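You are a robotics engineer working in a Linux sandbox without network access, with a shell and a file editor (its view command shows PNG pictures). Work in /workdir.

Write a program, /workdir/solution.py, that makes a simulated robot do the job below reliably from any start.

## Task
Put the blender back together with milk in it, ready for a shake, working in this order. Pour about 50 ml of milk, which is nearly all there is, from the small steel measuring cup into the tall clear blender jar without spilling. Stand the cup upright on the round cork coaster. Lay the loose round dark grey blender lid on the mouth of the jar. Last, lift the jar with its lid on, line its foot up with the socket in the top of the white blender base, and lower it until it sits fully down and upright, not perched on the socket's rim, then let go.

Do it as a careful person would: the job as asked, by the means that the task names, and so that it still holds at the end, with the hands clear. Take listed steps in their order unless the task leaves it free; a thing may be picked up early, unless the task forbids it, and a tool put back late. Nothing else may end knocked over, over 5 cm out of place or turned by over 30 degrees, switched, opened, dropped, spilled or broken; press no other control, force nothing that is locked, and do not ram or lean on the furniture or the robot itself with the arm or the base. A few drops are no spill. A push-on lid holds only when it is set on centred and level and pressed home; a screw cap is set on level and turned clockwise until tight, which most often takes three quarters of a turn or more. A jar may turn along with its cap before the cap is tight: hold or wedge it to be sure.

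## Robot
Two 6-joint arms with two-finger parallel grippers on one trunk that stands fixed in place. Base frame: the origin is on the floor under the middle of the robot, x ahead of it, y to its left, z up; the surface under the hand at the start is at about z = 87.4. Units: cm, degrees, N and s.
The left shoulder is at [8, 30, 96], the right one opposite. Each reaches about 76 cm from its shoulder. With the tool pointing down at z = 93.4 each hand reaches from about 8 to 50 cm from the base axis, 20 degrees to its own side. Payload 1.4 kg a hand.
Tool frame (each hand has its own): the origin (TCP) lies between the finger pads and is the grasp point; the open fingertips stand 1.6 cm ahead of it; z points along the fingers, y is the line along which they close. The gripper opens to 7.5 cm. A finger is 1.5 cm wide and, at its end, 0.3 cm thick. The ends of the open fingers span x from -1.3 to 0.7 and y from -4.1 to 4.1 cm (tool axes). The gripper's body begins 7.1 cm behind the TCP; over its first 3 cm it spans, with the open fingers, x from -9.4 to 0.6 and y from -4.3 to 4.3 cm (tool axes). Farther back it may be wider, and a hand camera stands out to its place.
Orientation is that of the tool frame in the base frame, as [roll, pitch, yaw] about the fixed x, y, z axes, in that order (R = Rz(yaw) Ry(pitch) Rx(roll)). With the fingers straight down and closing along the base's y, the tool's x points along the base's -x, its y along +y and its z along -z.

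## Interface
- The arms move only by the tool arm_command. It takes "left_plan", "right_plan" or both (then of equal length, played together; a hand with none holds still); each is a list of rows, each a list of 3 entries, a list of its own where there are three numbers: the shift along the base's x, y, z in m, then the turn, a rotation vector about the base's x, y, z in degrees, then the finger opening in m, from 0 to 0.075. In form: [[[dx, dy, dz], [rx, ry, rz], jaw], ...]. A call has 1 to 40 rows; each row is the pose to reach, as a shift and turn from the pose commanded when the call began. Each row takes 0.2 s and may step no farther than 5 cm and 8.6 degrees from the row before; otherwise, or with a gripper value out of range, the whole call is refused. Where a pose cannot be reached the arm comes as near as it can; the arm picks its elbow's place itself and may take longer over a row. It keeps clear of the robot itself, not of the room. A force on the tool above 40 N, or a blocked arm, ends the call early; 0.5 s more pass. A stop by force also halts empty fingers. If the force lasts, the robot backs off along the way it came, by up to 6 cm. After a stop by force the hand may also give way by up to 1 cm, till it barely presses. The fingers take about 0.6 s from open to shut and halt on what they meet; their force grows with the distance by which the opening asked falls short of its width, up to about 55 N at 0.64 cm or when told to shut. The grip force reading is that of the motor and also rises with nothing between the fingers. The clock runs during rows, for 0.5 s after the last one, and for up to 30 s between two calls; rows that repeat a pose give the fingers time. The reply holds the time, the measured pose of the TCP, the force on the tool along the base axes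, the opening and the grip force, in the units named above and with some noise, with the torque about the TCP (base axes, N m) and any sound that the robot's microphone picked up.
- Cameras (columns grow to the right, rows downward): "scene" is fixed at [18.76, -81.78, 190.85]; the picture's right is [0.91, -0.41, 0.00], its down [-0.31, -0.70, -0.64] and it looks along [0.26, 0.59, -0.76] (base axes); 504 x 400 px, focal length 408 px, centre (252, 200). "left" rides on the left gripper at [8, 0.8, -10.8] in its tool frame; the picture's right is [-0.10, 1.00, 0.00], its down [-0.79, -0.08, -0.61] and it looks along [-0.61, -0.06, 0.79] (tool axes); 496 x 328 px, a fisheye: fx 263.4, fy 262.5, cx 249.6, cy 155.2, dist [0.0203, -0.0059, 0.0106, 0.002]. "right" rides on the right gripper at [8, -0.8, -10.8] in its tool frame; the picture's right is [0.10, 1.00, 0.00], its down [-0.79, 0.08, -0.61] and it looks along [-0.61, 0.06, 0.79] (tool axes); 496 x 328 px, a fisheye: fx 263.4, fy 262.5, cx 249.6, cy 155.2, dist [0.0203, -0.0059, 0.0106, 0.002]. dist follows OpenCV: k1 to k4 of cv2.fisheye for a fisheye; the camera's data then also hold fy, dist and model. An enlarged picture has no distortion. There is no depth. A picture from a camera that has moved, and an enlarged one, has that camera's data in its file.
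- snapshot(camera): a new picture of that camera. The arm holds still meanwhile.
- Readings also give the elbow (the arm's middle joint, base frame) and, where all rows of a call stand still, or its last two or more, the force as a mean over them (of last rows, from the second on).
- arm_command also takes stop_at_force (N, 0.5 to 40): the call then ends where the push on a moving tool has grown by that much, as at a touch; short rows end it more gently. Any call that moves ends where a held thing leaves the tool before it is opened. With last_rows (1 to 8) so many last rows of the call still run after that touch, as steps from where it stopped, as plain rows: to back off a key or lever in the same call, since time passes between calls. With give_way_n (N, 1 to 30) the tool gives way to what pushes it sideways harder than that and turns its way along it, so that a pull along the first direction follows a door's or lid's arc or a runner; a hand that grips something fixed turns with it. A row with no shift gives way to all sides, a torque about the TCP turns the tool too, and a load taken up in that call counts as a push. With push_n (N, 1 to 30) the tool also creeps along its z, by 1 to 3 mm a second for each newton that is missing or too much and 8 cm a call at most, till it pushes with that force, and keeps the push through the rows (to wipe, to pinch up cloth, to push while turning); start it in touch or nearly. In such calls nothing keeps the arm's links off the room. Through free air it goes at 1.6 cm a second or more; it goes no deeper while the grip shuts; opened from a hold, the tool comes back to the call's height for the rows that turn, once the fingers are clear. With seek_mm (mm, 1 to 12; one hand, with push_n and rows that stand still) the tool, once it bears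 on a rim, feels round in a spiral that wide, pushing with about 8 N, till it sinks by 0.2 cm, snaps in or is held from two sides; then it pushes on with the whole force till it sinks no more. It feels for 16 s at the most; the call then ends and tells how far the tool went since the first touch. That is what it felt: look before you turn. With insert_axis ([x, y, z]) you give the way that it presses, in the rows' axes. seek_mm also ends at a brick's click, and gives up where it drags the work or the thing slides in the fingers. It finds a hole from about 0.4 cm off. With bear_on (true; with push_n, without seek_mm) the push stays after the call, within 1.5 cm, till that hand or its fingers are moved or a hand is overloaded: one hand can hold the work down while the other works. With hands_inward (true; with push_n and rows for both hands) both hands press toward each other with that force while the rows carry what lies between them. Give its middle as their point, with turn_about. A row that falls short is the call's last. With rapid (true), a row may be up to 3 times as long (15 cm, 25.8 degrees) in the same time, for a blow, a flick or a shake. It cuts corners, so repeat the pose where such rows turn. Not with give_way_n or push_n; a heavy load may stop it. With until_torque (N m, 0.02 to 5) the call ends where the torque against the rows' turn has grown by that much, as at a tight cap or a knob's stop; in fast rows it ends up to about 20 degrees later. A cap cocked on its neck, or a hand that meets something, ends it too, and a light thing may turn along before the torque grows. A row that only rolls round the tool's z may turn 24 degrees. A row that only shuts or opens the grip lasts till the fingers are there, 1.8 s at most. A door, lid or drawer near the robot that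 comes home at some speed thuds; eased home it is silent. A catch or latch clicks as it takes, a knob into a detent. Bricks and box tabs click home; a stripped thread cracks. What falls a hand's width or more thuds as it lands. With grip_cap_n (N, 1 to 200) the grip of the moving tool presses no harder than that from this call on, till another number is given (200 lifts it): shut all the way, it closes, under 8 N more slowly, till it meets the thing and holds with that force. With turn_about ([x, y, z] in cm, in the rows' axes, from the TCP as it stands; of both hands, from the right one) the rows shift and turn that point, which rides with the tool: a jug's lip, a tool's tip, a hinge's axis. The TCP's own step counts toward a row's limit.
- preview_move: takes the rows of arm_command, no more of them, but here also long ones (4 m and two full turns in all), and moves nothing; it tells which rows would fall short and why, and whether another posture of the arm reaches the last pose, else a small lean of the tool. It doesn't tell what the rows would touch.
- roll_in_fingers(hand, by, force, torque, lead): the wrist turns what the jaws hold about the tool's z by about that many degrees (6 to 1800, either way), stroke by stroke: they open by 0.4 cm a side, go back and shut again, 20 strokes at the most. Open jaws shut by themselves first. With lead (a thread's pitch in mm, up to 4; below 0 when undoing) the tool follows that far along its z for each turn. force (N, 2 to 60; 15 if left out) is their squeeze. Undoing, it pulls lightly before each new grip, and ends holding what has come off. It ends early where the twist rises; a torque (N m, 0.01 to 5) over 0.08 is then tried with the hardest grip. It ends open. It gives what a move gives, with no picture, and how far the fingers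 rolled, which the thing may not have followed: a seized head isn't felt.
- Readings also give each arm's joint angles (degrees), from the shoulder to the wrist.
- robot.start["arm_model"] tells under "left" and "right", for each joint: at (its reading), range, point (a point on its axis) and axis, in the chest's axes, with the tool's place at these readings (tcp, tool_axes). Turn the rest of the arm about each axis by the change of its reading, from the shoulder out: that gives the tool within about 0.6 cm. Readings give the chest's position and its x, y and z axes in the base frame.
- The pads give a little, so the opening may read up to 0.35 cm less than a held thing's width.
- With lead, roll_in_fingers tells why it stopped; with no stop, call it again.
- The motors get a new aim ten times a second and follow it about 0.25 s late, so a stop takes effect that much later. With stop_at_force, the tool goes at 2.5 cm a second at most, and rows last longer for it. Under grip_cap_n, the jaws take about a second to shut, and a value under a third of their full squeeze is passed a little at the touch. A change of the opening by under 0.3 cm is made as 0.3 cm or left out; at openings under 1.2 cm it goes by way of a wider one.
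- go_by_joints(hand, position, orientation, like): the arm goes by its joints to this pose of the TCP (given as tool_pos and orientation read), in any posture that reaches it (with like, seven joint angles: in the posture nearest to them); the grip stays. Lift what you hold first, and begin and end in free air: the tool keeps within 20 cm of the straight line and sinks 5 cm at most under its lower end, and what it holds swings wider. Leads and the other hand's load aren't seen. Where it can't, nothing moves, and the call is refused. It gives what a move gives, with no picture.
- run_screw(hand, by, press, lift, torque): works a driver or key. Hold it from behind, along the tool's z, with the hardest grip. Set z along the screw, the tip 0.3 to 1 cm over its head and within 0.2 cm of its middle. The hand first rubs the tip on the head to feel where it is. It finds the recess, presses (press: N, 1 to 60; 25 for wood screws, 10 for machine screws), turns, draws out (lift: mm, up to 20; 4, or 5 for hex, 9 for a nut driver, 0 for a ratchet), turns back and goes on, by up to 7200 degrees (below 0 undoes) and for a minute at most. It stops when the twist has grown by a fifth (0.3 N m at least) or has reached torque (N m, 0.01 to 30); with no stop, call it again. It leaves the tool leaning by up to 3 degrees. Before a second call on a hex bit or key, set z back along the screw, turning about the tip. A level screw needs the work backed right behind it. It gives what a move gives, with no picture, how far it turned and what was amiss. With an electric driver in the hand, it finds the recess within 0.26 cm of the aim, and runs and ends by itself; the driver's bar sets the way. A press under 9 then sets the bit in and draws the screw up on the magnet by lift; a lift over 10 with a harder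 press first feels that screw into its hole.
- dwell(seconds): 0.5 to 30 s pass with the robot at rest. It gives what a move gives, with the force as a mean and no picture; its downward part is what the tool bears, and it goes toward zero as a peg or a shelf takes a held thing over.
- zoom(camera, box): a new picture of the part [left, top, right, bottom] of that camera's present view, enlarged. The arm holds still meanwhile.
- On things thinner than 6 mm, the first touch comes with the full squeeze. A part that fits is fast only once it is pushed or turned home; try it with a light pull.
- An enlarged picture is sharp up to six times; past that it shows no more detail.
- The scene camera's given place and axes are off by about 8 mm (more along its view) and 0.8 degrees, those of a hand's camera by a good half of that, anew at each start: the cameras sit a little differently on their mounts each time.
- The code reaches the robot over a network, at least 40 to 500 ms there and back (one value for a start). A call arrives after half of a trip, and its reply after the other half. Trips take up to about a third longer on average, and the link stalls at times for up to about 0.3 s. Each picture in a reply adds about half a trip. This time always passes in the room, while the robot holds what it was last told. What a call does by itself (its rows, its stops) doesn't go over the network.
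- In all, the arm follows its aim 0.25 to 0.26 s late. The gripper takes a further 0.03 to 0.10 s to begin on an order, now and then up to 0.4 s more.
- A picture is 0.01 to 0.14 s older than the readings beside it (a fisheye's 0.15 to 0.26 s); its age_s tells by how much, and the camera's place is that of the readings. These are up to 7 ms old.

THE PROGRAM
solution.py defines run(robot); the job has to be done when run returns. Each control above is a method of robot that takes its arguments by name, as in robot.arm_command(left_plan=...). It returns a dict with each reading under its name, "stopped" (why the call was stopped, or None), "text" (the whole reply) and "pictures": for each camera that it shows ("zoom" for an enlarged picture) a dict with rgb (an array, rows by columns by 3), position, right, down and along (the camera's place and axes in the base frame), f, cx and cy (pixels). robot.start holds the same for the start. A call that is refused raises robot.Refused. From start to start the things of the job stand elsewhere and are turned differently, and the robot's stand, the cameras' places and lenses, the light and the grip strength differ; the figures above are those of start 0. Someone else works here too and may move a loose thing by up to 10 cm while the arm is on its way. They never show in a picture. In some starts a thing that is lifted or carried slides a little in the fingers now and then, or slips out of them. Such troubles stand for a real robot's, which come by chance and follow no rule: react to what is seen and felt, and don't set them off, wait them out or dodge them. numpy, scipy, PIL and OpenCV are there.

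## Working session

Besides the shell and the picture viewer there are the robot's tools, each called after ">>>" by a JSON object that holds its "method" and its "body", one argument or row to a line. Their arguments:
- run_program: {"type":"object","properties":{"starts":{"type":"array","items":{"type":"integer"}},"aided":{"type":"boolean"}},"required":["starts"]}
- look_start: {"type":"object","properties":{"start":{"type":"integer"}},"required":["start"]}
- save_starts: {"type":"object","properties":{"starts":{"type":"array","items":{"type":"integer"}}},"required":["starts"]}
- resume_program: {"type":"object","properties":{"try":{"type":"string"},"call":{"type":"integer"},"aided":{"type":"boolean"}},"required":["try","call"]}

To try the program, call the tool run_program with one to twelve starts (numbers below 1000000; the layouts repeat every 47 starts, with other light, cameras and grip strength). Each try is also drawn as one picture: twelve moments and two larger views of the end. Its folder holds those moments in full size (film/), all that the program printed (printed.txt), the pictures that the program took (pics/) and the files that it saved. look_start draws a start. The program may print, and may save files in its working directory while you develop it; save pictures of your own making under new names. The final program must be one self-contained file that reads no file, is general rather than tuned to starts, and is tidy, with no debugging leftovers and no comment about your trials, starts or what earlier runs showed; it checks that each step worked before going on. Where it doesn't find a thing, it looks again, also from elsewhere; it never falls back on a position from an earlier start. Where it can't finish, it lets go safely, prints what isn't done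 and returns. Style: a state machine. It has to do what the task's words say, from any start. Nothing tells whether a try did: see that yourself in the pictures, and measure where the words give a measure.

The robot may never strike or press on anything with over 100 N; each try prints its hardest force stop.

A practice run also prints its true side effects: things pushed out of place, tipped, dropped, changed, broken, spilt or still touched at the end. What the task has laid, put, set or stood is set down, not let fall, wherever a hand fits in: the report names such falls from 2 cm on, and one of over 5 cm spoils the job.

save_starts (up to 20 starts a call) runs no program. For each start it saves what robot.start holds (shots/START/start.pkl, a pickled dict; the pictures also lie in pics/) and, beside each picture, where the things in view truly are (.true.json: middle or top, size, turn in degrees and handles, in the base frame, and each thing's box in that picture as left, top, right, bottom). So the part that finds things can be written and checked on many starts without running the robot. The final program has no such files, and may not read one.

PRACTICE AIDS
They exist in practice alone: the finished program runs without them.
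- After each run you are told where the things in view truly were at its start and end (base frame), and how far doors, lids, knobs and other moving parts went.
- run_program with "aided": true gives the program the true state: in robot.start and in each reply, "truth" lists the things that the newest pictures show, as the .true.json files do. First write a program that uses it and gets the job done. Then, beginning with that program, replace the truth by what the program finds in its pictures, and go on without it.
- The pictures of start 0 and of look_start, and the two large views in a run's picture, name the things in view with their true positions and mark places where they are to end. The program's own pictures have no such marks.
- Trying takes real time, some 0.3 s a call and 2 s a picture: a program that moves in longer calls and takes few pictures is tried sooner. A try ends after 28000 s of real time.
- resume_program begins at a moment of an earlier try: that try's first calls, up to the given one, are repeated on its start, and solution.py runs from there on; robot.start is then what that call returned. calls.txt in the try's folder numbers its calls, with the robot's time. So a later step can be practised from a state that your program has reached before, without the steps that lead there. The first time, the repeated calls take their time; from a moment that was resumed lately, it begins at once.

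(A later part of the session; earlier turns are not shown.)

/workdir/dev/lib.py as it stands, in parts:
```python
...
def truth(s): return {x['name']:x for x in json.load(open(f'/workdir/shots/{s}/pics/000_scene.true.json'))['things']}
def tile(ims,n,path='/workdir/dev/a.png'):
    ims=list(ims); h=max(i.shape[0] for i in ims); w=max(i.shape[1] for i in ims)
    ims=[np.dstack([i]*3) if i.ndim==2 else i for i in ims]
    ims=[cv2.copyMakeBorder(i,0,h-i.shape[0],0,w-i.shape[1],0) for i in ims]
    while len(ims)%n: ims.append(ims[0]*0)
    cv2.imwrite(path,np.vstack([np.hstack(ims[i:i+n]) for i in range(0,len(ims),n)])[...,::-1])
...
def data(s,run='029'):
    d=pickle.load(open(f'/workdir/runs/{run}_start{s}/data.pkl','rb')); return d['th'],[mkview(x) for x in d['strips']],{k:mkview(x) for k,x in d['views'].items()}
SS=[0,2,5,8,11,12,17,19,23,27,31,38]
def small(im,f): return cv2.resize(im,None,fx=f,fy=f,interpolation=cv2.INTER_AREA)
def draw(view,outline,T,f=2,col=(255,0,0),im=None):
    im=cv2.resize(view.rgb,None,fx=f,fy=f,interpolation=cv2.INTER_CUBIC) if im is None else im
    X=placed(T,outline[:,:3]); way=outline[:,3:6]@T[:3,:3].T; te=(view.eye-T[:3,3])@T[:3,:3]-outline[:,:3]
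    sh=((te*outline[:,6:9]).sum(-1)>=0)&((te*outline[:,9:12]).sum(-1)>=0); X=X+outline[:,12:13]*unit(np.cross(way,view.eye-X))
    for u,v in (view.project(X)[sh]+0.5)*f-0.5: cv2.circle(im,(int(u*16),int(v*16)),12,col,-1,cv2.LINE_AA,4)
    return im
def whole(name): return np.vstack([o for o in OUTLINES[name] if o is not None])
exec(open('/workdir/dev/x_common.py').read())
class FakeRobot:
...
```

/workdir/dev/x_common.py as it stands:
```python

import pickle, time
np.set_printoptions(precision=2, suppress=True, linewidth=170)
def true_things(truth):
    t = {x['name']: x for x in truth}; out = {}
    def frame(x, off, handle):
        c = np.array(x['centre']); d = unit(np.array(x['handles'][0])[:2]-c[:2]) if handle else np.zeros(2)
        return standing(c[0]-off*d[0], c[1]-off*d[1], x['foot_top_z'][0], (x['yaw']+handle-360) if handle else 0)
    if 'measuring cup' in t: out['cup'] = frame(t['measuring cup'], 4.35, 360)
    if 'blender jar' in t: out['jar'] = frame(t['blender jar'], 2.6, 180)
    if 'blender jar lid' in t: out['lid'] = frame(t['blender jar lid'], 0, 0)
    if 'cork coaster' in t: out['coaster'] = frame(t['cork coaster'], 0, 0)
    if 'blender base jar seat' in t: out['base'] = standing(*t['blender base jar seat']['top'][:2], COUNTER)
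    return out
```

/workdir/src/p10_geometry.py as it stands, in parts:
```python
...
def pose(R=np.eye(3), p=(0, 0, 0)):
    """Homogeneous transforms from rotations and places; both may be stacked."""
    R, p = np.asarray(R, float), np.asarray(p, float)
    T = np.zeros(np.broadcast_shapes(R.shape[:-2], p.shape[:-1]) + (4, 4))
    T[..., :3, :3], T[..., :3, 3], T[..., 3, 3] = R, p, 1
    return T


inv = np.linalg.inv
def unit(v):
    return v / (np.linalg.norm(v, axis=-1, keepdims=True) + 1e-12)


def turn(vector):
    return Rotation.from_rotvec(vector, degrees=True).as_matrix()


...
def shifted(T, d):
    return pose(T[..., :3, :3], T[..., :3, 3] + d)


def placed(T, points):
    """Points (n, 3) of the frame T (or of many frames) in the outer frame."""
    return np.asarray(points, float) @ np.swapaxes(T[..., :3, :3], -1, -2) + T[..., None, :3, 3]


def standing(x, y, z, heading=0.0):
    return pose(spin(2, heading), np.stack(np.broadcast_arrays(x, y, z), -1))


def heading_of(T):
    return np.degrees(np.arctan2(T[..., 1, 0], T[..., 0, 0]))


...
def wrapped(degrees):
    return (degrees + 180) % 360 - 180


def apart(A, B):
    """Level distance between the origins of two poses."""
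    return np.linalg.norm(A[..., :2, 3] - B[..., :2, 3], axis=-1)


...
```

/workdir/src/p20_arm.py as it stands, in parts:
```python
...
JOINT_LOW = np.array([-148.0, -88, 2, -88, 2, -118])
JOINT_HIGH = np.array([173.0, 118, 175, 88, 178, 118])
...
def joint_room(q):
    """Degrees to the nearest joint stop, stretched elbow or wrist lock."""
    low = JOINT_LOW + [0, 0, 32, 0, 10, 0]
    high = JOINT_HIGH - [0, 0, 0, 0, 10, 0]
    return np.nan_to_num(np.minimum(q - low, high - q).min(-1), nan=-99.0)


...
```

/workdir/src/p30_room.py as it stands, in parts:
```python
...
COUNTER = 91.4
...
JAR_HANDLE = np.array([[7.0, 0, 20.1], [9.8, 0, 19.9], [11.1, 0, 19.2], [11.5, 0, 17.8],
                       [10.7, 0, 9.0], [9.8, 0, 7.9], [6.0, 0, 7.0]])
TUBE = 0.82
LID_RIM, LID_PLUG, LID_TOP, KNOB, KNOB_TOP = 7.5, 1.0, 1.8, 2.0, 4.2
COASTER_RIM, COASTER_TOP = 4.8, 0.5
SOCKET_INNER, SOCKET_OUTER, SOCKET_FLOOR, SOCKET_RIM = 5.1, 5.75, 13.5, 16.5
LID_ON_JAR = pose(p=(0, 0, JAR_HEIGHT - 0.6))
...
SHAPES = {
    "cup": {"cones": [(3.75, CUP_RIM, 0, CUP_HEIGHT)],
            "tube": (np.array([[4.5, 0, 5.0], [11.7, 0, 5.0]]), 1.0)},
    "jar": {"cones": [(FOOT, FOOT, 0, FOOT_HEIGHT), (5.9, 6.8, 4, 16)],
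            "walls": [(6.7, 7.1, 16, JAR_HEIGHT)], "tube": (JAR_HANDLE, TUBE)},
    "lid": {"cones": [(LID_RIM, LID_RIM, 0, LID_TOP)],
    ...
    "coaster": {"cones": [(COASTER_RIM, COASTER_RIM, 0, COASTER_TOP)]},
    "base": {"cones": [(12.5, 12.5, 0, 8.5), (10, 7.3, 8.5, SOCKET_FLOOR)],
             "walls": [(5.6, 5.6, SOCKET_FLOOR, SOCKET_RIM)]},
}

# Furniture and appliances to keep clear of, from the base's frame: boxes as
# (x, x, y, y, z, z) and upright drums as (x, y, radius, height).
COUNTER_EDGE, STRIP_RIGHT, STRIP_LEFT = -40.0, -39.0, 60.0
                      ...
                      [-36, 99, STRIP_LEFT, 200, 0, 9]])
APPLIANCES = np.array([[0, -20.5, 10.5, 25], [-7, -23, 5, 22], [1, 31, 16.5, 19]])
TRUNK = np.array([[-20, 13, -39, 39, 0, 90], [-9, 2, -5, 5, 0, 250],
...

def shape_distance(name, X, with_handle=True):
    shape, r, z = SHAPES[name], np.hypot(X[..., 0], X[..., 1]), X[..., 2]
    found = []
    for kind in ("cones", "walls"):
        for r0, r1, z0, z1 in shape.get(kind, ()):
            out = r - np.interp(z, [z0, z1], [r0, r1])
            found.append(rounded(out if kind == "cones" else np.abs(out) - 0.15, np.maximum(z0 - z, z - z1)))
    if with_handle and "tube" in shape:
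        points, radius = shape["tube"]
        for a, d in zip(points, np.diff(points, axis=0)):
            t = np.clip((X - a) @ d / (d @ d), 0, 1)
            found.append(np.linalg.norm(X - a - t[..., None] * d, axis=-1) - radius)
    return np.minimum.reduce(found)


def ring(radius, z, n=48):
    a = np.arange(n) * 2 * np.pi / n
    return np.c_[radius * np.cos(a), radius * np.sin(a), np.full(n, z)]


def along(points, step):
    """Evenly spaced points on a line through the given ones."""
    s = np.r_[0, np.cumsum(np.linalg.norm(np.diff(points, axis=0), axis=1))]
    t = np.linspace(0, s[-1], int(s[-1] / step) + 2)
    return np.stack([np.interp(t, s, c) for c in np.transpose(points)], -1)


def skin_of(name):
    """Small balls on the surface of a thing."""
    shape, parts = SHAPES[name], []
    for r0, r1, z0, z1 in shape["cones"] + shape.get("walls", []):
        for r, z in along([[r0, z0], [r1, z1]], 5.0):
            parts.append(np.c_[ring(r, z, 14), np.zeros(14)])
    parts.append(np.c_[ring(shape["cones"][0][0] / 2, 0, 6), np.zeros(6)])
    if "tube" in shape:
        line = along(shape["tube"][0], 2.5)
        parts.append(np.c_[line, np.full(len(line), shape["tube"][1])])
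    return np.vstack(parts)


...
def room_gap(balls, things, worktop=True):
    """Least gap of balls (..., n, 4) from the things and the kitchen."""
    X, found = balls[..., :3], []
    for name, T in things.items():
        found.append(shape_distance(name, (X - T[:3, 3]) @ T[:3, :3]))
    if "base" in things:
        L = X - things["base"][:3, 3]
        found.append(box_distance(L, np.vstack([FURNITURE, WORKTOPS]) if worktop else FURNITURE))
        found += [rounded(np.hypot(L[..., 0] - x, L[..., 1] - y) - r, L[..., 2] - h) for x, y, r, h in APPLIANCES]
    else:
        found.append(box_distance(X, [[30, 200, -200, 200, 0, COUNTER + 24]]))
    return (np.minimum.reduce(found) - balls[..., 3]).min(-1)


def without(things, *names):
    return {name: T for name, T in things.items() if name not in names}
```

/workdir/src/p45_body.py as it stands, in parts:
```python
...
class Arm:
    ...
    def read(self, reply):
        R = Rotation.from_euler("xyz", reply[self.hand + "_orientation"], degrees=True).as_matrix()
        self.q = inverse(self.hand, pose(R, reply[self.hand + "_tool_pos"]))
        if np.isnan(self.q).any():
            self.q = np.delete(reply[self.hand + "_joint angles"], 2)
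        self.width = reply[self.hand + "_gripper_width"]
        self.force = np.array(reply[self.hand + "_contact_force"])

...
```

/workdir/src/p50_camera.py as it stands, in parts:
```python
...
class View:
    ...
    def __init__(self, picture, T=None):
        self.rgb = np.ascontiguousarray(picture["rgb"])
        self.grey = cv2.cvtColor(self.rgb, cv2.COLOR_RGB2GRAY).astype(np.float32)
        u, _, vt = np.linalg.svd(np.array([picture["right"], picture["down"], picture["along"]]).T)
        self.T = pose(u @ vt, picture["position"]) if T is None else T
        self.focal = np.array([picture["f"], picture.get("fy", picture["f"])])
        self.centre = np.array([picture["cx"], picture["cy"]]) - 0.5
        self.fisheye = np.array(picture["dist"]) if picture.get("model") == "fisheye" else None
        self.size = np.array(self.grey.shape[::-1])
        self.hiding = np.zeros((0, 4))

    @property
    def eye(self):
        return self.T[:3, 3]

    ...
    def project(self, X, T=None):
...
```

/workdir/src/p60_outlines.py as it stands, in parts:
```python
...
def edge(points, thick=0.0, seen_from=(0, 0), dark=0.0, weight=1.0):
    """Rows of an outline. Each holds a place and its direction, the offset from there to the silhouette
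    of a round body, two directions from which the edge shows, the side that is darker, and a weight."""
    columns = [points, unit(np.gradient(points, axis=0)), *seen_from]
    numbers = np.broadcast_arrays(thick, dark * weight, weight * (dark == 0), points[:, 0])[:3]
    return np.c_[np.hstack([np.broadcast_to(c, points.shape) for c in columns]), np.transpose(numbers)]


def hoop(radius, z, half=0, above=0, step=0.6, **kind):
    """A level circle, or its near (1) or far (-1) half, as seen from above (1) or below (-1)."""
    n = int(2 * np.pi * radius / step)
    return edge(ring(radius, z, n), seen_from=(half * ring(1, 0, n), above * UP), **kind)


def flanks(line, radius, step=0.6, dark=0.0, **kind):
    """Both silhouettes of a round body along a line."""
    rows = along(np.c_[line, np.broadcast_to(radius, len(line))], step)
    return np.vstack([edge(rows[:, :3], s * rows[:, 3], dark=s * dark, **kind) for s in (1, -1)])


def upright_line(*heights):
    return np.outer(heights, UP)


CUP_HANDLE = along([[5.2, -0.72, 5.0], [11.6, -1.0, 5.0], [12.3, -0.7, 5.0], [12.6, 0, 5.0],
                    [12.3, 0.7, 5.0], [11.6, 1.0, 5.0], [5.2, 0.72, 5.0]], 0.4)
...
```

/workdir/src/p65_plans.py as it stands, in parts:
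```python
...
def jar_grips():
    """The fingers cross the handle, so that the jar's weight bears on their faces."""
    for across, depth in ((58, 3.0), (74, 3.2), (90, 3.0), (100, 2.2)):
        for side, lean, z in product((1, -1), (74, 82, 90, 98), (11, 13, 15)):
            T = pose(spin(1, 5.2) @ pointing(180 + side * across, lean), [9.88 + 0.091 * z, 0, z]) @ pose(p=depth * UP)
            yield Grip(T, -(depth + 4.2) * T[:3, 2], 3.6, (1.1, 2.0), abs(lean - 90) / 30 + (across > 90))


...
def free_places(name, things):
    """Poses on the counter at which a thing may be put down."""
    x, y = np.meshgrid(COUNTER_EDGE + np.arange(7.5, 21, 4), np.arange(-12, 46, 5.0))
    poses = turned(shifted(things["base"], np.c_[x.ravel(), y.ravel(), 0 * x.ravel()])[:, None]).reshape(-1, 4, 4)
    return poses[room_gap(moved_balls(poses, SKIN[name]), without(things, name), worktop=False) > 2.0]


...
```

```bash
cd /workdir; python - <<'E'
import re
p='src/p30_room.py'; s=open(p).read()
s=s.replace('''APPLIANCES = np.array([[0, -20.5, 10.5, 25], [-7, -23, 5, 22], [1, 31, 16.5, 19]])''',
'''APPLIANCES = np.array([[2, -20.3, 9.5, 25], [-7, -23.5, 5, 22], [-6.8, -14.6, 2.4, 5],
                       [1.3, 31.2, 14.1, 13], [1.3, 31.2, 11.5, 19], [1.3, 17.5, 4.5, 13.5], [1.3, 45, 4.5, 13.5]])''')
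s=s.replace('''"base": {"cones": [(12.5, 12.5, 0, 8.5), (10, 7.3, 8.5, SOCKET_FLOOR)],''','''"base": {"cones": [(11.8, 11.8, 0, 8.7), (9, 7.3, 8.7, SOCKET_FLOOR)],''')
s=s.replace('''             "walls": [(5.6, 5.6, SOCKET_FLOOR, SOCKET_RIM)]},
}
''','''             "walls": [(5.6, 5.6, SOCKET_FLOOR, SOCKET_RIM)]},
}
SHAPES["closed jar"] = {"cones": SHAPES["jar"]["cones"] + [(6.8, 7.3, 16, 22), (LID_RIM, LID_RIM, 22, 23.2),
                                                           (KNOB, KNOB, 23.2, 25.7)], "tube": SHAPES["jar"]["tube"]}
''')
s=s.replace('''# Furniture and appliances to keep clear of, from the base's frame: boxes as
# (x, x, y, y, z, z) and upright drums as (x, y, radius, height).''','''# Furniture and appliances to keep clear of: boxes as (x, x, y, y, z, z) and upright drums as
# (x, y, radius, height). The frame of the "kitchen" lies where the base is first seen.''')
s=s.replace('''    for name, T in things.items():
        found.append(shape_distance(name, (X - T[:3, 3]) @ T[:3, :3]))
    if "base" in things:
        L = X - things["base"][:3, 3]''','''    for name, T in without(things, "kitchen").items():
        found.append(shape_distance(name, (X - T[:3, 3]) @ T[:3, :3]))
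    if "kitchen" in things:
        L = X - things["kitchen"][:3, 3]''')
s=s.replace('''def shape_distance(name, X, with_handle=True):''','''def shape_distance(name, X):''').replace('''if with_handle and "tube" in shape:''','''if "tube" in shape:''')
s=s.replace("SOCKET_INNER, SOCKET_OUTER, SOCKET_FLOOR, SOCKET_RIM = 5.1, 5.75, 13.5, 16.5","SOCKET_INNER, SOCKET_OUTER, SOCKET_FLOOR, SOCKET_RIM = 5.14, 5.77, 13.5, 16.5")
open(p,'w').write(s)
p='src/p20_arm.py'; s=open(p).read()
s=s.replace("low = JOINT_LOW + [0, 0, 32, 0, 10, 0]","low = JOINT_LOW + [0, 0, 32, 0, 5, 0]").replace("high = JOINT_HIGH - [0, 0, 0, 0, 10, 0]","high = JOINT_HIGH - [0, 0, 0, 0, 5, 0]")
open(p,'w').write(s)
p='src/p65_plans.py'; s=open(p).read()
s=s.replace("for across, depth in ((58, 3.0), (74, 3.2), (90, 3.0), (100, 2.2)):","for across, depth, cost in ((58, 3.0, 0), (74, 3.2, 0), (90, 3.0, 0), (99, 2.0, 1), (107, 0.6, 5)):")
s=s.replace("abs(lean - 90) / 30 + (across > 90))","abs(lean - 90) / 30 + cost)")
s=s.replace('''shifted(things["base"], np.c_[x.ravel()''','''shifted(things["kitchen"], np.c_[x.ravel()''')
open(p,'w').write(s)
p='dev/x_common.py'; s=open(p).read()
s=s.replace("out['base'] = standing(","out['kitchen'] = out['base'] = standing(")
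open(p,'w').write(s)
E
cd dev; (python p1.py "range(0,24)" > p1a.txt & python p1.py "range(24,47)" > p1b.txt; wait); cat p1a.txt p1b.txt
```

```text
0 cup (54,-33,-173)  [0.0 r hdl52] coaster 0.0 | jar (48,-9,63)  [4.9 l b73/l75/z14](44,-8,120) [0.1 r b58/l93/z11] 1+4s
1 cup (55,-29,-177)  [0.0 r hdl52] coaster 0.0 | jar (52,-15,0)  [10.2 r b-106/l81/z13](48,-18,-105) [0.3 r b-59/l101/z16] 1+4s
2 cup (47,-26,155)  [4.3 r hdl15](44,-24,150) [0.2 l hdl52] coaster 0.0 | jar (51,2,-93)  [4.8 r b-58/l93/z15](44,-8,-90) [0.5 r b-59/l101/z16] 2+4s
3 cup (46,-25,1)  [6.8 r rim25](44,-24,-120) [0.2 r hdl52] coaster 0.0 | jar (49,-5,141)  [4.7 r b58/l93/z13](44,-8,135) [0.5 r b58/l93/z11] 2+4s
4 cup (47,-21,-3)  [7.3 r rim45](44,-18,-105) [1.2 r hdl52] coaster 0.0 | jar (51,1,-92)  [4.8 r b-58/l93/z15](44,-8,-90) [0.5 r b-59/l101/z16] 2+4s
5 cup (47,-33,-6)  [6.2 r rim25](44,-28,-120) [0.0 r hdl52] coaster 0.0 | jar (44,-11,-24)  [5.7 r b-90/l90/z13](44,-8,-90) [1.5 r b-59/l101/z16] 2+3s
6 cup (49,-18,174)  [0.3 r hdl52] coaster 0.0 | jar (50,-1,162)  [4.8 r b58/l93/z13](44,-8,150) [0.6 r b59/l101/z16] 1+4s
7 cup (46,-31,168)  [0.0 r hdl52] coaster 0.0 | jar (45,-5,-107)  [2.4 r b-58/l93/z15] 1+1s
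8 cup (44,-19,7)  [8.2 r rim45](44,-18,-105) [2.1 r hdl52] coaster 0.2 | jar (52,0,0)  [6.8 r b-99/l89/z13](44,-8,-90) [1.4 r b-59/l101/z16] 2+4s
9 cup (40,-30,40)  [6.3 r rim25](39,-28,120) [0.3 l hdl52] coaster 0.0 | jar (42,-7,164)  [0.0 r b58/l93/z15] 2+1s
10 cup (48,-34,34)  [10.3 r rim45](44,-34,120) [4.1 r hdl15](44,-34,150) [0.0 r hdl52] coaster 0.0 | jar (49,-12,167)  [4.3 r b58/l93/z13](44,-14,120) [0.2 r b58/l93/z11] 3+4s
11 cup (53,-16,-156)  [0.6 r hdl52] coaster 0.0 | jar (49,0,159)  [4.5 r b58/l93/z13](44,-8,135) [0.3 r b58/l93/z11] 1+4s
12 cup (41,-25,-75)  [6.1 r rim25](44,-24,-150) [0.0 r hdl52] coaster 0.0 | jar (48,-11,178)  [1.0 r b58/l93/z13] 2+0s
13 cup (51,-27,97)  [6.2 r rim45](52,-24,165) [0.1 r hdl52] coaster 0.0 | jar (51,-3,93)  [4.7 r b90/l90/z13](44,-8,135) [0.5 r b58/l93/z11] 2+4s
14 cup (48,-30,-170)  [0.0 r hdl52] coaster 0.0 | jar (49,-16,-174)  [1.9 r b58/l93/z13] 1+0s
15 cup (48,-17,-59)  [8.1 r rim45](48,-18,-165) [2.1 r hdl52] coaster 0.2 | jar (52,0,0)  [5.9 r b-99/l89/z13](44,-8,-90) [0.5 r b-59/l101/z16] 2+4s
16 cup (55,-24,136)  [6.3 r rim45](56,-24,165) [0.2 r hdl52] coaster 0.0 | jar (51,-3,167)  [4.5 r b58/l93/z15](44,-8,135) [0.3 r b58/l93/z11] 2+4s
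17 cup (55,-22,-166)  [1.7 r hdl52] coaster 1.3 | jar (50,1,-99)  [5.2 l b-73/l75/z10](44,-8,150) [0.3 r b58/l93/z11] 1+4s
18 cup (49,-24,-73)  [6.0 r rim45](48,-24,-150) [0.0 r hdl52] coaster 0.0 | jar (43,-9,-7)  [6.8 r b-89/l74/z10](44,-8,-90) [2.0 r b-59/l101/z16] 2+4s
19 cup (44,-23,90)  [7.9 r rim25](44,-24,120) [1.9 l hdl52] coaster 0.0 | jar (52,0,0)  [5.9 r b-99/l89/z13](44,-8,-90) [0.5 r b-59/l101/z16] 2+4s
20 cup (57,-29,-178)  [0.0 r hdl52] coaster 0.0 | jar (50,-12,172)  [4.2 r b58/l93/z13](44,-14,120) [0.0 r b58/l93/z11] 1+4s
21 cup (56,-22,-173)  [0.2 r hdl52] coaster 0.2 | jar (44,-3,-82)  [4.6 r b-58/l93/z15](44,-8,-90) [0.5 r b-59/l101/z16] 1+4s
22 cup (46,-30,104)  [6.2 r rim25](48,-28,150) [0.1 r hdl52] coaster 0.0 | jar (52,-5,0)  [6.0 r b-100/l97/z15](44,-8,-90) [0.2 r b-59/l101/z16] 2+4s
23 cup (50,-18,131)  [0.6 l hdl52] coaster 0.0 | jar (47,4,12)  [6.5 r b-100/l97/z15](44,-8,-90) [0.5 r b-59/l101/z16] 1+4s
24 cup (56,-30,-173)  [0.0 r hdl52] coaster 0.0 | jar (52,-15,0)  [11.4 r b-106/l81/z13](44,-38,-120) [1.0 r b-58/l93/z11] 1+4s
25 cup (39,-25,21)  [7.1 r rim45](44,-24,135) [0.9 r hdl52] coaster 0.0 | jar (53,-3,88)  [5.3 r b90/l90/z13](44,-8,135) [1.1 r b58/l93/z11] 2+4s
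26 cup (41,-24,64)  [8.0 r rim25](44,-24,120) [1.9 l hdl52] coaster 0.0 | jar (52,0,0)  [8.2 r b-99/l89/z13](44,-8,-90) [2.7 r b-59/l101/z16] 2+4s
27 cup (48,-23,102)  [7.9 r rim25](48,-24,120) [1.9 l hdl52] coaster 0.0 | jar (52,0,0)  [8.6 r b-99/l89/z13](44,-8,-90) [3.2 r b-59/l101/z16] 2+5s
28 cup (43,-32,10)  [6.7 r rim25](44,-34,-135) [0.0 r hdl52] coaster 0.0 | jar (51,-15,106)  [4.3 r b74/l91/z13](48,-18,135) [0.2 r b58/l93/z11] 2+4s
29 cup (49,-23,-170)  [0.0 r hdl52] coaster 0.0 | jar (52,-10,0)  [8.1 r b-100/l97/z15](44,-8,-90) [1.3 r b-59/l101/z16] 1+4s
30 cup (42,-28,-1)  [6.1 r rim25](44,-28,-120) [0.0 r hdl52] coaster 0.0 | jar (47,-8,-95)  [1.1 r b-59/l101/z16] 2+0s
31 cup (55,-36,170)  [0.0 r hdl52] coaster 0.0 | jar (43,-9,-17)  [5.6 r b-89/l74/z10](44,-8,-90) [1.1 r b-59/l101/z16] 1+4s
32 cup (43,-21,-3)  [6.8 r rim25](44,-24,-105) [0.7 r hdl52] coaster 0.0 | jar (47,-8,86)  [4.3 r b90/l90/z13](44,-8,135) [0.3 r b58/l93/z11] 2+5s
33 cup (41,-24,37)  [6.1 r rim25](44,-24,120) [0.0 l hdl52] coaster 0.0 | jar (46,2,5)  [5.9 r b-99/l89/z13](44,-8,-90) [0.5 r b-59/l101/z16] 2+4s
34 cup (53,-23,175)  [0.1 r hdl52] coaster 0.0 | jar (51,-3,-166)  [4.4 r b58/l93/z15](44,-8,150) [0.2 r b59/l101/z16] 1+4s
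35 cup (48,-23,95)  [8.0 r rim25](48,-24,120) [1.9 l hdl52] coaster 0.0 | jar (52,0,0)  [5.9 r b-99/l89/z13](44,-8,-90) [0.5 r b-59/l101/z16] 2+4s
36 cup (52,-28,-93)  [3.5 r rim45] coaster 1.0 | jar (42,-10,0)  [5.4 l b90/l90/z13](44,-34,90) [0.7 r b58/l93/z13] 1+4s
37 cup (46,-23,-19)  [6.6 r rim25](44,-24,-120) [0.0 r hdl52] coaster 0.0 | jar (44,-6,89)  [4.6 r b90/l90/z13](44,-8,135) [0.5 r b58/l93/z11] 2+4s
38 cup (49,-19,-145)  [4.0 r hdl15](48,-18,165) [0.0 l hdl52] coaster 0.0 | jar (43,10,92)  [5.9 r b90/l90/z13](44,-8,135) [1.4 r b58/l93/z11] 2+5s
39 cup (47,-25,-79)  [6.0 r rim25](48,-24,-165) [0.0 r hdl52] coaster 0.0 | jar (47,-10,-5)  [5.8 r b-97/l73/z10](44,-8,-90) [0.1 r b-59/l101/z16] 2+4s
40 cup (43,-31,88)  [6.1 r rim45](44,-28,150) [0.0 r hdl52] coaster 0.0 | jar (44,-4,-3)  [5.7 r b-89/l74/z10](44,-8,-90) [0.9 r b-59/l101/z16] 2+4s
41 cup (43,-24,-20)  [6.1 r rim45](43,-28,-120) [0.0 r hdl52] coaster 0.0 | jar (47,-5,0)  [5.7 r b-98/l81/z13](43,-8,-90) [0.0 r b-58/l93/z15] 2+5s
42 cup (47,-26,164)  [0.0 r hdl52] coaster 0.0 | jar (47,-10,0)  [4.0 r b-100/l97/z15] 1+1s
43 cup (51,-26,168)  [0.0 r hdl52] coaster 0.0 | jar (44,-9,4)  [5.6 l b90/l90/z13](44,-34,90) [0.9 r b58/l93/z13] 1+5s
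44 cup (54,-18,-126)  [4.5 r hdl52](48,-18,165) [0.3 l hdl52] coaster 0.0 | jar (46,-3,2)  [7.8 r b-98/l81/z13](44,-8,-90) [2.2 r b-59/l101/z16] 2+5s
45 cup (53,-15,-172)  [1.3 r hdl52] coaster 1.3 | jar (46,-0,-8)  [6.5 r b-90/l90/z13](44,-8,-90) [2.0 r b-59/l101/z16] 1+4s
46 cup (44,-30,-11)  [6.0 r rim45](44,-28,-120) [0.0 r hdl52] coaster 0.0 | jar (48,-6,-173)  [4.1 r b58/l93/z13](44,-8,135) [0.0 r b58/l93/z11] 2+3s
```

```bash
cd /workdir; python - <<'E'
p='src/p60_outlines.py'; s=open(p).read()
head=s[:s.index('CUP_HANDLE = along')]
body='''def raised(outline, height):
    return outline + np.r_[0, 0, height, np.zeros(outline.shape[1] - 3)]


CUP_HANDLE = along([[5.2, -0.72, 5.0], [11.6, -1.0, 5.0], [12.3, -0.7, 5.0], [12.6, 0, 5.0],
                    [12.3, 0.7, 5.0], [11.6, 1.0, 5.0], [5.2, 0.72, 5.0]], 0.4)
CUP_OUTLINE = np.vstack([hoop(3.8, 5.17, step=0.35), hoop(3.55, 0.2, half=1, weight=0.5),
                         flanks(upright_line(0.6, 4.6), [3.6, 3.72], weight=0.5)])
FOOT_OUTLINE = np.vstack([hoop(4.76, 0, half=1, above=1, dark=1, step=0.4), flanks(upright_line(0.2, 2.2), 4.78, dark=1),
                          hoop(4.84, 3.15, half=1, weight=0.5), hoop(5.6, 4.5, half=1, weight=0.5)])
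GLASS_OUTLINE = np.vstack([FOOT_OUTLINE, flanks(upright_line(5.5, 21.5), [5.84, 7.18])])
HANDLE_OUTLINE = flanks(JAR_HANDLE, TUBE, 0.4)
LID_OUTLINE = np.vstack([hoop(7.42, 1.7, half=-1, above=1, dark=1), hoop(7.42, 1.7, half=1, above=1),
                         hoop(7.35, 0.9, half=1, above=1, weight=0.5), hoop(KNOB, 4.25, above=1, step=0.4),
                         flanks(upright_line(2.0, 4.1), KNOB, 0.4)])

# For each thing the part that looks the same from all round, and the part that tells its heading.
OUTLINES = {
    "cup": (CUP_OUTLINE, edge(CUP_HANDLE)),
    "jar": (np.vstack([GLASS_OUTLINE, hoop(7.1, 22.05), hoop(4.8, 3.0, half=-1, above=1, dark=1)]), HANDLE_OUTLINE),
    "closed jar": (np.vstack([GLASS_OUTLINE, raised(LID_OUTLINE, LID_ON_JAR[2, 3])]), HANDLE_OUTLINE),
    "lid": (LID_OUTLINE, None),
    "coaster": (hoop(4.76, COASTER_TOP, step=0.4), None),
    "base": (np.vstack([hoop(SOCKET_INNER, SOCKET_RIM), hoop(SOCKET_OUTER, SOCKET_RIM),
                        hoop(SOCKET_INNER, SOCKET_FLOOR, half=-1, weight=0.5)]), None),
}


def whole(name):
    return np.vstack([part for part in OUTLINES[name] if part is not None])


class Look:
    """The direction of the edges in a view, whatever their contrast, except where balls hide them."""

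    BLURS = np.array([0.6, 1.0, 1.5, 2.2, 3.3, 5.0])

    def __init__(self, view, balls=()):
        self.view, self.blurred = view, {}
        log = np.log(view.rgb.astype(np.float32) + 12)
        grey, colour = log.mean(2), cv2.GaussianBlur(log[..., 0] - log[..., 2], (0, 0), 1.0)
        fine = cv2.GaussianBlur(grey, (0, 0), 0.5) - 0.8 * cv2.GaussianBlur(grey, (0, 0), 1.5)
        slopes = [cv2.Scharr(c, -1, 1, 0) + 1j * cv2.Scharr(c, -1, 0, 1) for c in (fine, colour, grey)]
        power = np.abs(slopes[0]) ** 2 + np.abs(slopes[1]) ** 2
        either = (slopes[0] ** 2 + slopes[1] ** 2) / (power + 2 * np.median(power) + 1e-6)
        signed = slopes[2] / np.sqrt(np.abs(slopes[2]) ** 2 + 4 * np.median(np.abs(slopes[2]) ** 2) + 1e-6)
        self.maps = np.dstack([either.real, either.imag, signed.real, signed.imag]).astype(np.float32)
        self.free = np.ones(grey.shape, np.float32)
        for *centre, radius in balls:
            sight = unit(centre - view.eye)
            if sight @ view.T[:3, 2] > 0.2:
                across = unit(np.cross(sight, view.T[:3, 0]))
                rim = centre + ring(radius, 0, 12) @ [across, np.cross(sight, across), sight]
                cv2.fillConvexPoly(self.free, view.project(rim).round().astype(np.int32), 0)

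    def _lookup(self, uv, pixels):
        blur = self.BLURS[np.abs(self.BLURS - pixels).argmin()]
        if blur not in self.blurred:
            soft = cv2.GaussianBlur(self.maps, (0, 0), blur)
            self.blurred[blur] = np.pad(np.dstack([soft * self.free[..., None], self.free]), ((1, 1), (1, 1), (0, 0)))
        u, v = (np.clip(uv[..., i] + 1.5, 0, self.view.size[i] + 1).astype(int) for i in (0, 1))
        return self.blurred[blur][v, u]

    def match(self, outline, T, grain):
        """Summed agreement of the outline at the poses T with the edges, and the summed weight that shows."""
        view = self.view
        X, way = placed(T, outline[:, :3]), outline[:, 3:6] @ np.swapaxes(T[..., :3, :3], -1, -2)
        to_eye = ((view.eye - T[..., None, :3, 3]) @ T[..., :3, :3]) - outline[:, :3]
        shows = ((to_eye * outline[:, 6:9]).sum(-1) >= 0) & ((to_eye * outline[:, 9:12]).sum(-1) >= 0)
        X = X + outline[:, 12:13] * unit(np.cross(way, view.eye - X))
        uv = view.project(X)
        dx, dy = np.moveaxis(unit(view.project(X + 0.05 * way) - uv), -1, 0)
        pixels = grain * view.focal[0] / np.linalg.norm(to_eye[0], axis=-1).mean()
        c, s, gx, gy, free = np.moveaxis(self._lookup(uv, pixels), -1, 0)
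        dark, plain = outline[:, 13] * shows, outline[:, 14] * shows
        found = plain * (c * (dy * dy - dx * dx) - 2 * s * dx * dy) + dark * (gy * dx - gx * dy)
        return found.sum(-1), ((plain + np.abs(dark)) * free).sum(-1)


def agreement(looks, outline, poses, grain=0.03):
    """How well an outline lies on the edges at each pose, up to 1; edges are blurred by about grain cm."""
    sums = np.hstack([np.sum([look.match(outline, some, grain) for look in looks], 0)
                      for some in np.array_split(poses, len(poses) // 400 + 1)])
    return sums[0] / np.maximum(sums[1], 0.4 * np.abs(outline[:, 13:]).sum())


def score(looks, outline, T):
    return agreement(looks, outline, T[None])[0]


def best_places(looks, outline, T, xs, ys, count=1):
    """The best distinct poses among those shifted from T over a level grid."""
    poses = shifted(T, np.dstack(np.meshgrid(xs, ys, 0.0)))
    step = xs[1] - xs[0]
    found = agreement(looks, outline, poses.reshape(-1, 4, 4), 0.6 * step).reshape(poses.shape[:2])
    peaks = found == maximum_filter(found, int(2.5 / step))
    return poses[peaks][np.argsort(-found[peaks])[:count]]


def polish(looks, outline, T, frame, spread):
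    """The best pose near T, by the cross-entropy method; spread is that of shifts and turns in the frame."""
    rng, spread, local = np.random.default_rng(0), np.asarray(spread, float), inv(frame) @ T
    mean, cov = np.zeros(6), np.eye(6)

    def poses_of(x):
        return frame @ pose(turn(x[..., 3:] * spread[3:]), x[..., :3] * spread[:3]) @ local

    for _ in range(12):
        x = rng.multivariate_normal(mean, cov, 70 * np.count_nonzero(spread))
        poses = poses_of(x)
        grain = 0.3 * placed(poses, outline[::8, :3]).std(0).mean()
        found = agreement(looks, outline, poses, grain) - 0.002 * (x * x) @ (spread > 0)
        best = x[np.argsort(-found)[:len(x) // 7]]
        mean, cov = best.mean(0), 0.8 * np.cov(best.T) + 0.2 * cov
    return poses_of(mean)


def fit_standing(looks, name, T, reach):
    """The pose of a standing thing within reach of T, and the scores of its parts."""
    body, handle = OUTLINES[name]
    steps = np.arange(-reach, reach + 0.01, 0.15 + reach / 80)
    T = best_places(looks, body, T, steps, steps)[0]
    T = polish(looks, body, T, T, [0.15, 0.15, 0, 0, 0, 0])
    if handle is not None:
        poses = T @ standing(0, 0, 0, np.arange(0, 360, 0.7))
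        T = poses[agreement(looks, handle, poses, 0.08).argmax()]
        T = polish(looks, whole(name), T, T, [0.05, 0.05, 0, 0, 0, 0.7])
    return T, np.array([score(looks, part, T) for part in OUTLINES[name] if part is not None])


'''
open(p,'w').write(head+body)
p='dev/lib.py'; s=open(p).read()
s=s.replace("def whole(name): return np.vstack([o for o in OUTLINES[name] if o is not None])\n","")
open(p,'w').write(s)
p='src/p50_camera.py'; s=open(p).read()
s=s.replace("        self.hiding = np.zeros((0, 4))\n","")
open(p,'w').write(s)
E
cd dev; cat > v4.py <<'E'
from lib import *
def job(s):
    th,strips,views=data(s); t=time.time(); wide=Look(views['wide']); L=[Look(v) for v in strips]; out=''
    for name in ('base','jar','cup','lid','coaster'):
        o=OUTLINES[name][0]; t=time.time()
        if name=='base': c=best_places([wide],o[::2],standing(0,0,COUNTER),np.arange(62,90,.35),np.arange(-48,0,.35),5)
        else: c=best_places(L,o[::2],standing(0,0,COUNTER),np.arange(32,70,.4),np.arange(-68,42,.4),5)
        d=apart(c,th[name]); t1=time.time()
        Z=[Look(views[name])]; T,sc=fit_standing(Z,name,c[d.argmin()],1.0)
        out+=' | %s #%d %.1f %s h%.0f %.0f+%.0fs'%(name,d.argmin(),d.min(),sc,wrapped(heading_of(T)-heading_of(th[name])) if len(sc)>1 else 0,t1-t,time.time()-t1)
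    print(s,out,flush=True)
for s in SS[int(sys.argv[1])::2]: job(s)
E
(OMP_NUM_THREADS=1 python v4.py 0 & OMP_NUM_THREADS=1 python v4.py 1; wait)
```

```text
2  | base #1 0.6 [0.61] h0 0+0s | jar #0 0.7 [0.48 0.37] h0 3+0s | cup #0 1.1 [0.68 0.81] h2 1+0s | lid #0 1.1 [0.83] h0 2+0s | coaster #0 0.8 [0.95] h0 1+0s
0  | base #0 2.4 [0.5] h0 0+0s | jar #0 1.7 [0.41 0.43] h1 3+0s | cup #0 2.2 [0.71 0.66] h-1 1+0s | lid #0 2.0 [0.79] h0 2+0s | coaster #0 2.1 [0.85] h0 1+0s
8  | base #0 1.5 [0.55] h0 0+0s | jar #0 1.8 [0.37 0.32] h2 3+0s | cup #0 2.0 [0.77 0.77] h0 1+0s | lid #0 1.7 [0.74] h0 2+0s | coaster #0 3.0 [0.92] h0 1+0s
5  | base #0 2.0 [0.57] h0 0+0s | jar #0 2.0 [0.44 0.37] h-0 3+0s | cup #0 1.5 [0.68 0.8 ] h0 1+0s | lid #0 1.6 [0.72] h0 2+0s | coaster #0 2.4 [0.85] h0 1+0s
12  | base #0 1.6 [0.5] h0 0+0s | jar #0 1.2 [0.44 0.51] h-0 3+0s | cup #0 1.3 [0.6  0.44] h-0 1+0s | lid #0 1.8 [0.66] h0 2+0s | coaster #0 1.0 [0.94] h0 1+0s
11  | base #0 0.4 [0.58] h0 0+0s | jar #0 0.4 [0.44 0.47] h0 3+0s | cup #0 0.2 [0.61 0.77] h4 1+0s | lid #0 0.9 [0.7] h0 2+0s | coaster #0 0.8 [0.96] h0 1+0s
19  | base #0 1.3 [0.61] h0 0+0s | jar #0 0.9 [0.49 0.43] h0 3+0s | cup #0 0.9 [0.71 0.77] h0 1+0s | lid #0 1.3 [0.79] h0 2+0s | coaster #0 1.1 [0.94] h0 1+0s
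17  | base #0 3.4 [0.5] h0 0+0s | jar #0 2.2 [0.39 0.38] h-0 3+0s | cup #0 2.3 [0.67 0.69] h-1 1+0s | lid #0 2.0 [0.64] h0 2+0s | coaster #0 2.9 [0.71] h0 1+0s
27  | base #0 0.9 [0.56] h0 0+0s | jar #0 0.8 [0.42 0.31] h0 3+0s | cup #0 0.8 [0.68 0.77] h-1 1+0s | lid #0 0.9 [0.69] h0 2+0s | coaster #0 1.0 [0.95] h0 1+0s
23  | base #0 1.6 [0.59] h0 0+0s | jar #0 1.1 [0.49 0.35] h-1 3+0s | cup #3 18.0 [0.23 0.21] h-89 1+0s | lid #0 1.3 [0.69] h0 2+0s | coaster #0 1.0 [0.93] h0 1+0s
38  | base #0 3.0 [0.54] h0 0+0s | jar #0 2.7 [0.49 0.47] h0 3+0s | cup #0 2.2 [0.73 0.63] h1 1+0s | lid #0 1.8 [0.73] h0 2+0s | coaster #0 3.1 [0.73] h0 1+0s
31  | base #0 0.6 [0.64] h0 0+0s | jar #0 0.9 [0.5  0.37] h-1 3+0s | cup #0 0.8 [0.72 0.79] h-0 1+0s | lid #0 0.8 [0.81] h0 2+0s | coaster #0 0.9 [0.88] h0 1+0s
```

```bash
cd /workdir/dev; python - <<'E'
from lib import *
ims=[]
for s in (23,11,2):
    th,st,v=data(s); T,sc=fit_standing([Look(v['cup'])],'cup',th['cup'],3.0); print(sc,(T-th['cup'])[:2,3],heading_of(T),heading_of(th['cup']),truth(s)['measuring cup'])
    ims.append(small(draw(v['cup'],whole('cup'),T,2),0.6))
tile(ims,3)
E
```

```text
[0.54 0.7 ] [-0.43  0.79] 131.86747965337668 131.0 {'name': 'measuring cup', 'centre': [46.8, -14.3, 94.0], 'size': [16.5, 7.8, 5.2], 'yaw': 131.0, 'tilt': 0, 'foot_top_z': [91.4, 96.6], 'handles': [[43.7, -10.6, 96.4]], 'box': [253, 190, 283, 224]}
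[0.61 0.77] [-0.17 -0.12] -152.47582945161884 -156.0 {'name': 'measuring cup', 'centre': [48.9, -18.0, 94.0], 'size': [16.5, 7.8, 5.2], 'yaw': -156.0, 'tilt': 0, 'foot_top_z': [91.4, 96.6], 'handles': [[44.5, -20.0, 96.4]], 'box': [240, 177, 293, 205]}
[0.69 0.82] [-0.76  0.85] 156.67591440815164 155.0 {'name': 'measuring cup', 'centre': [43.0, -24.0, 94.0], 'size': [16.5, 7.8, 5.2], 'yaw': 155.0, 'tilt': 0, 'foot_top_z': [91.4, 96.6], 'handles': [[38.5, -22.0, 96.4]], 'box': [256, 161, 314, 200]}
```

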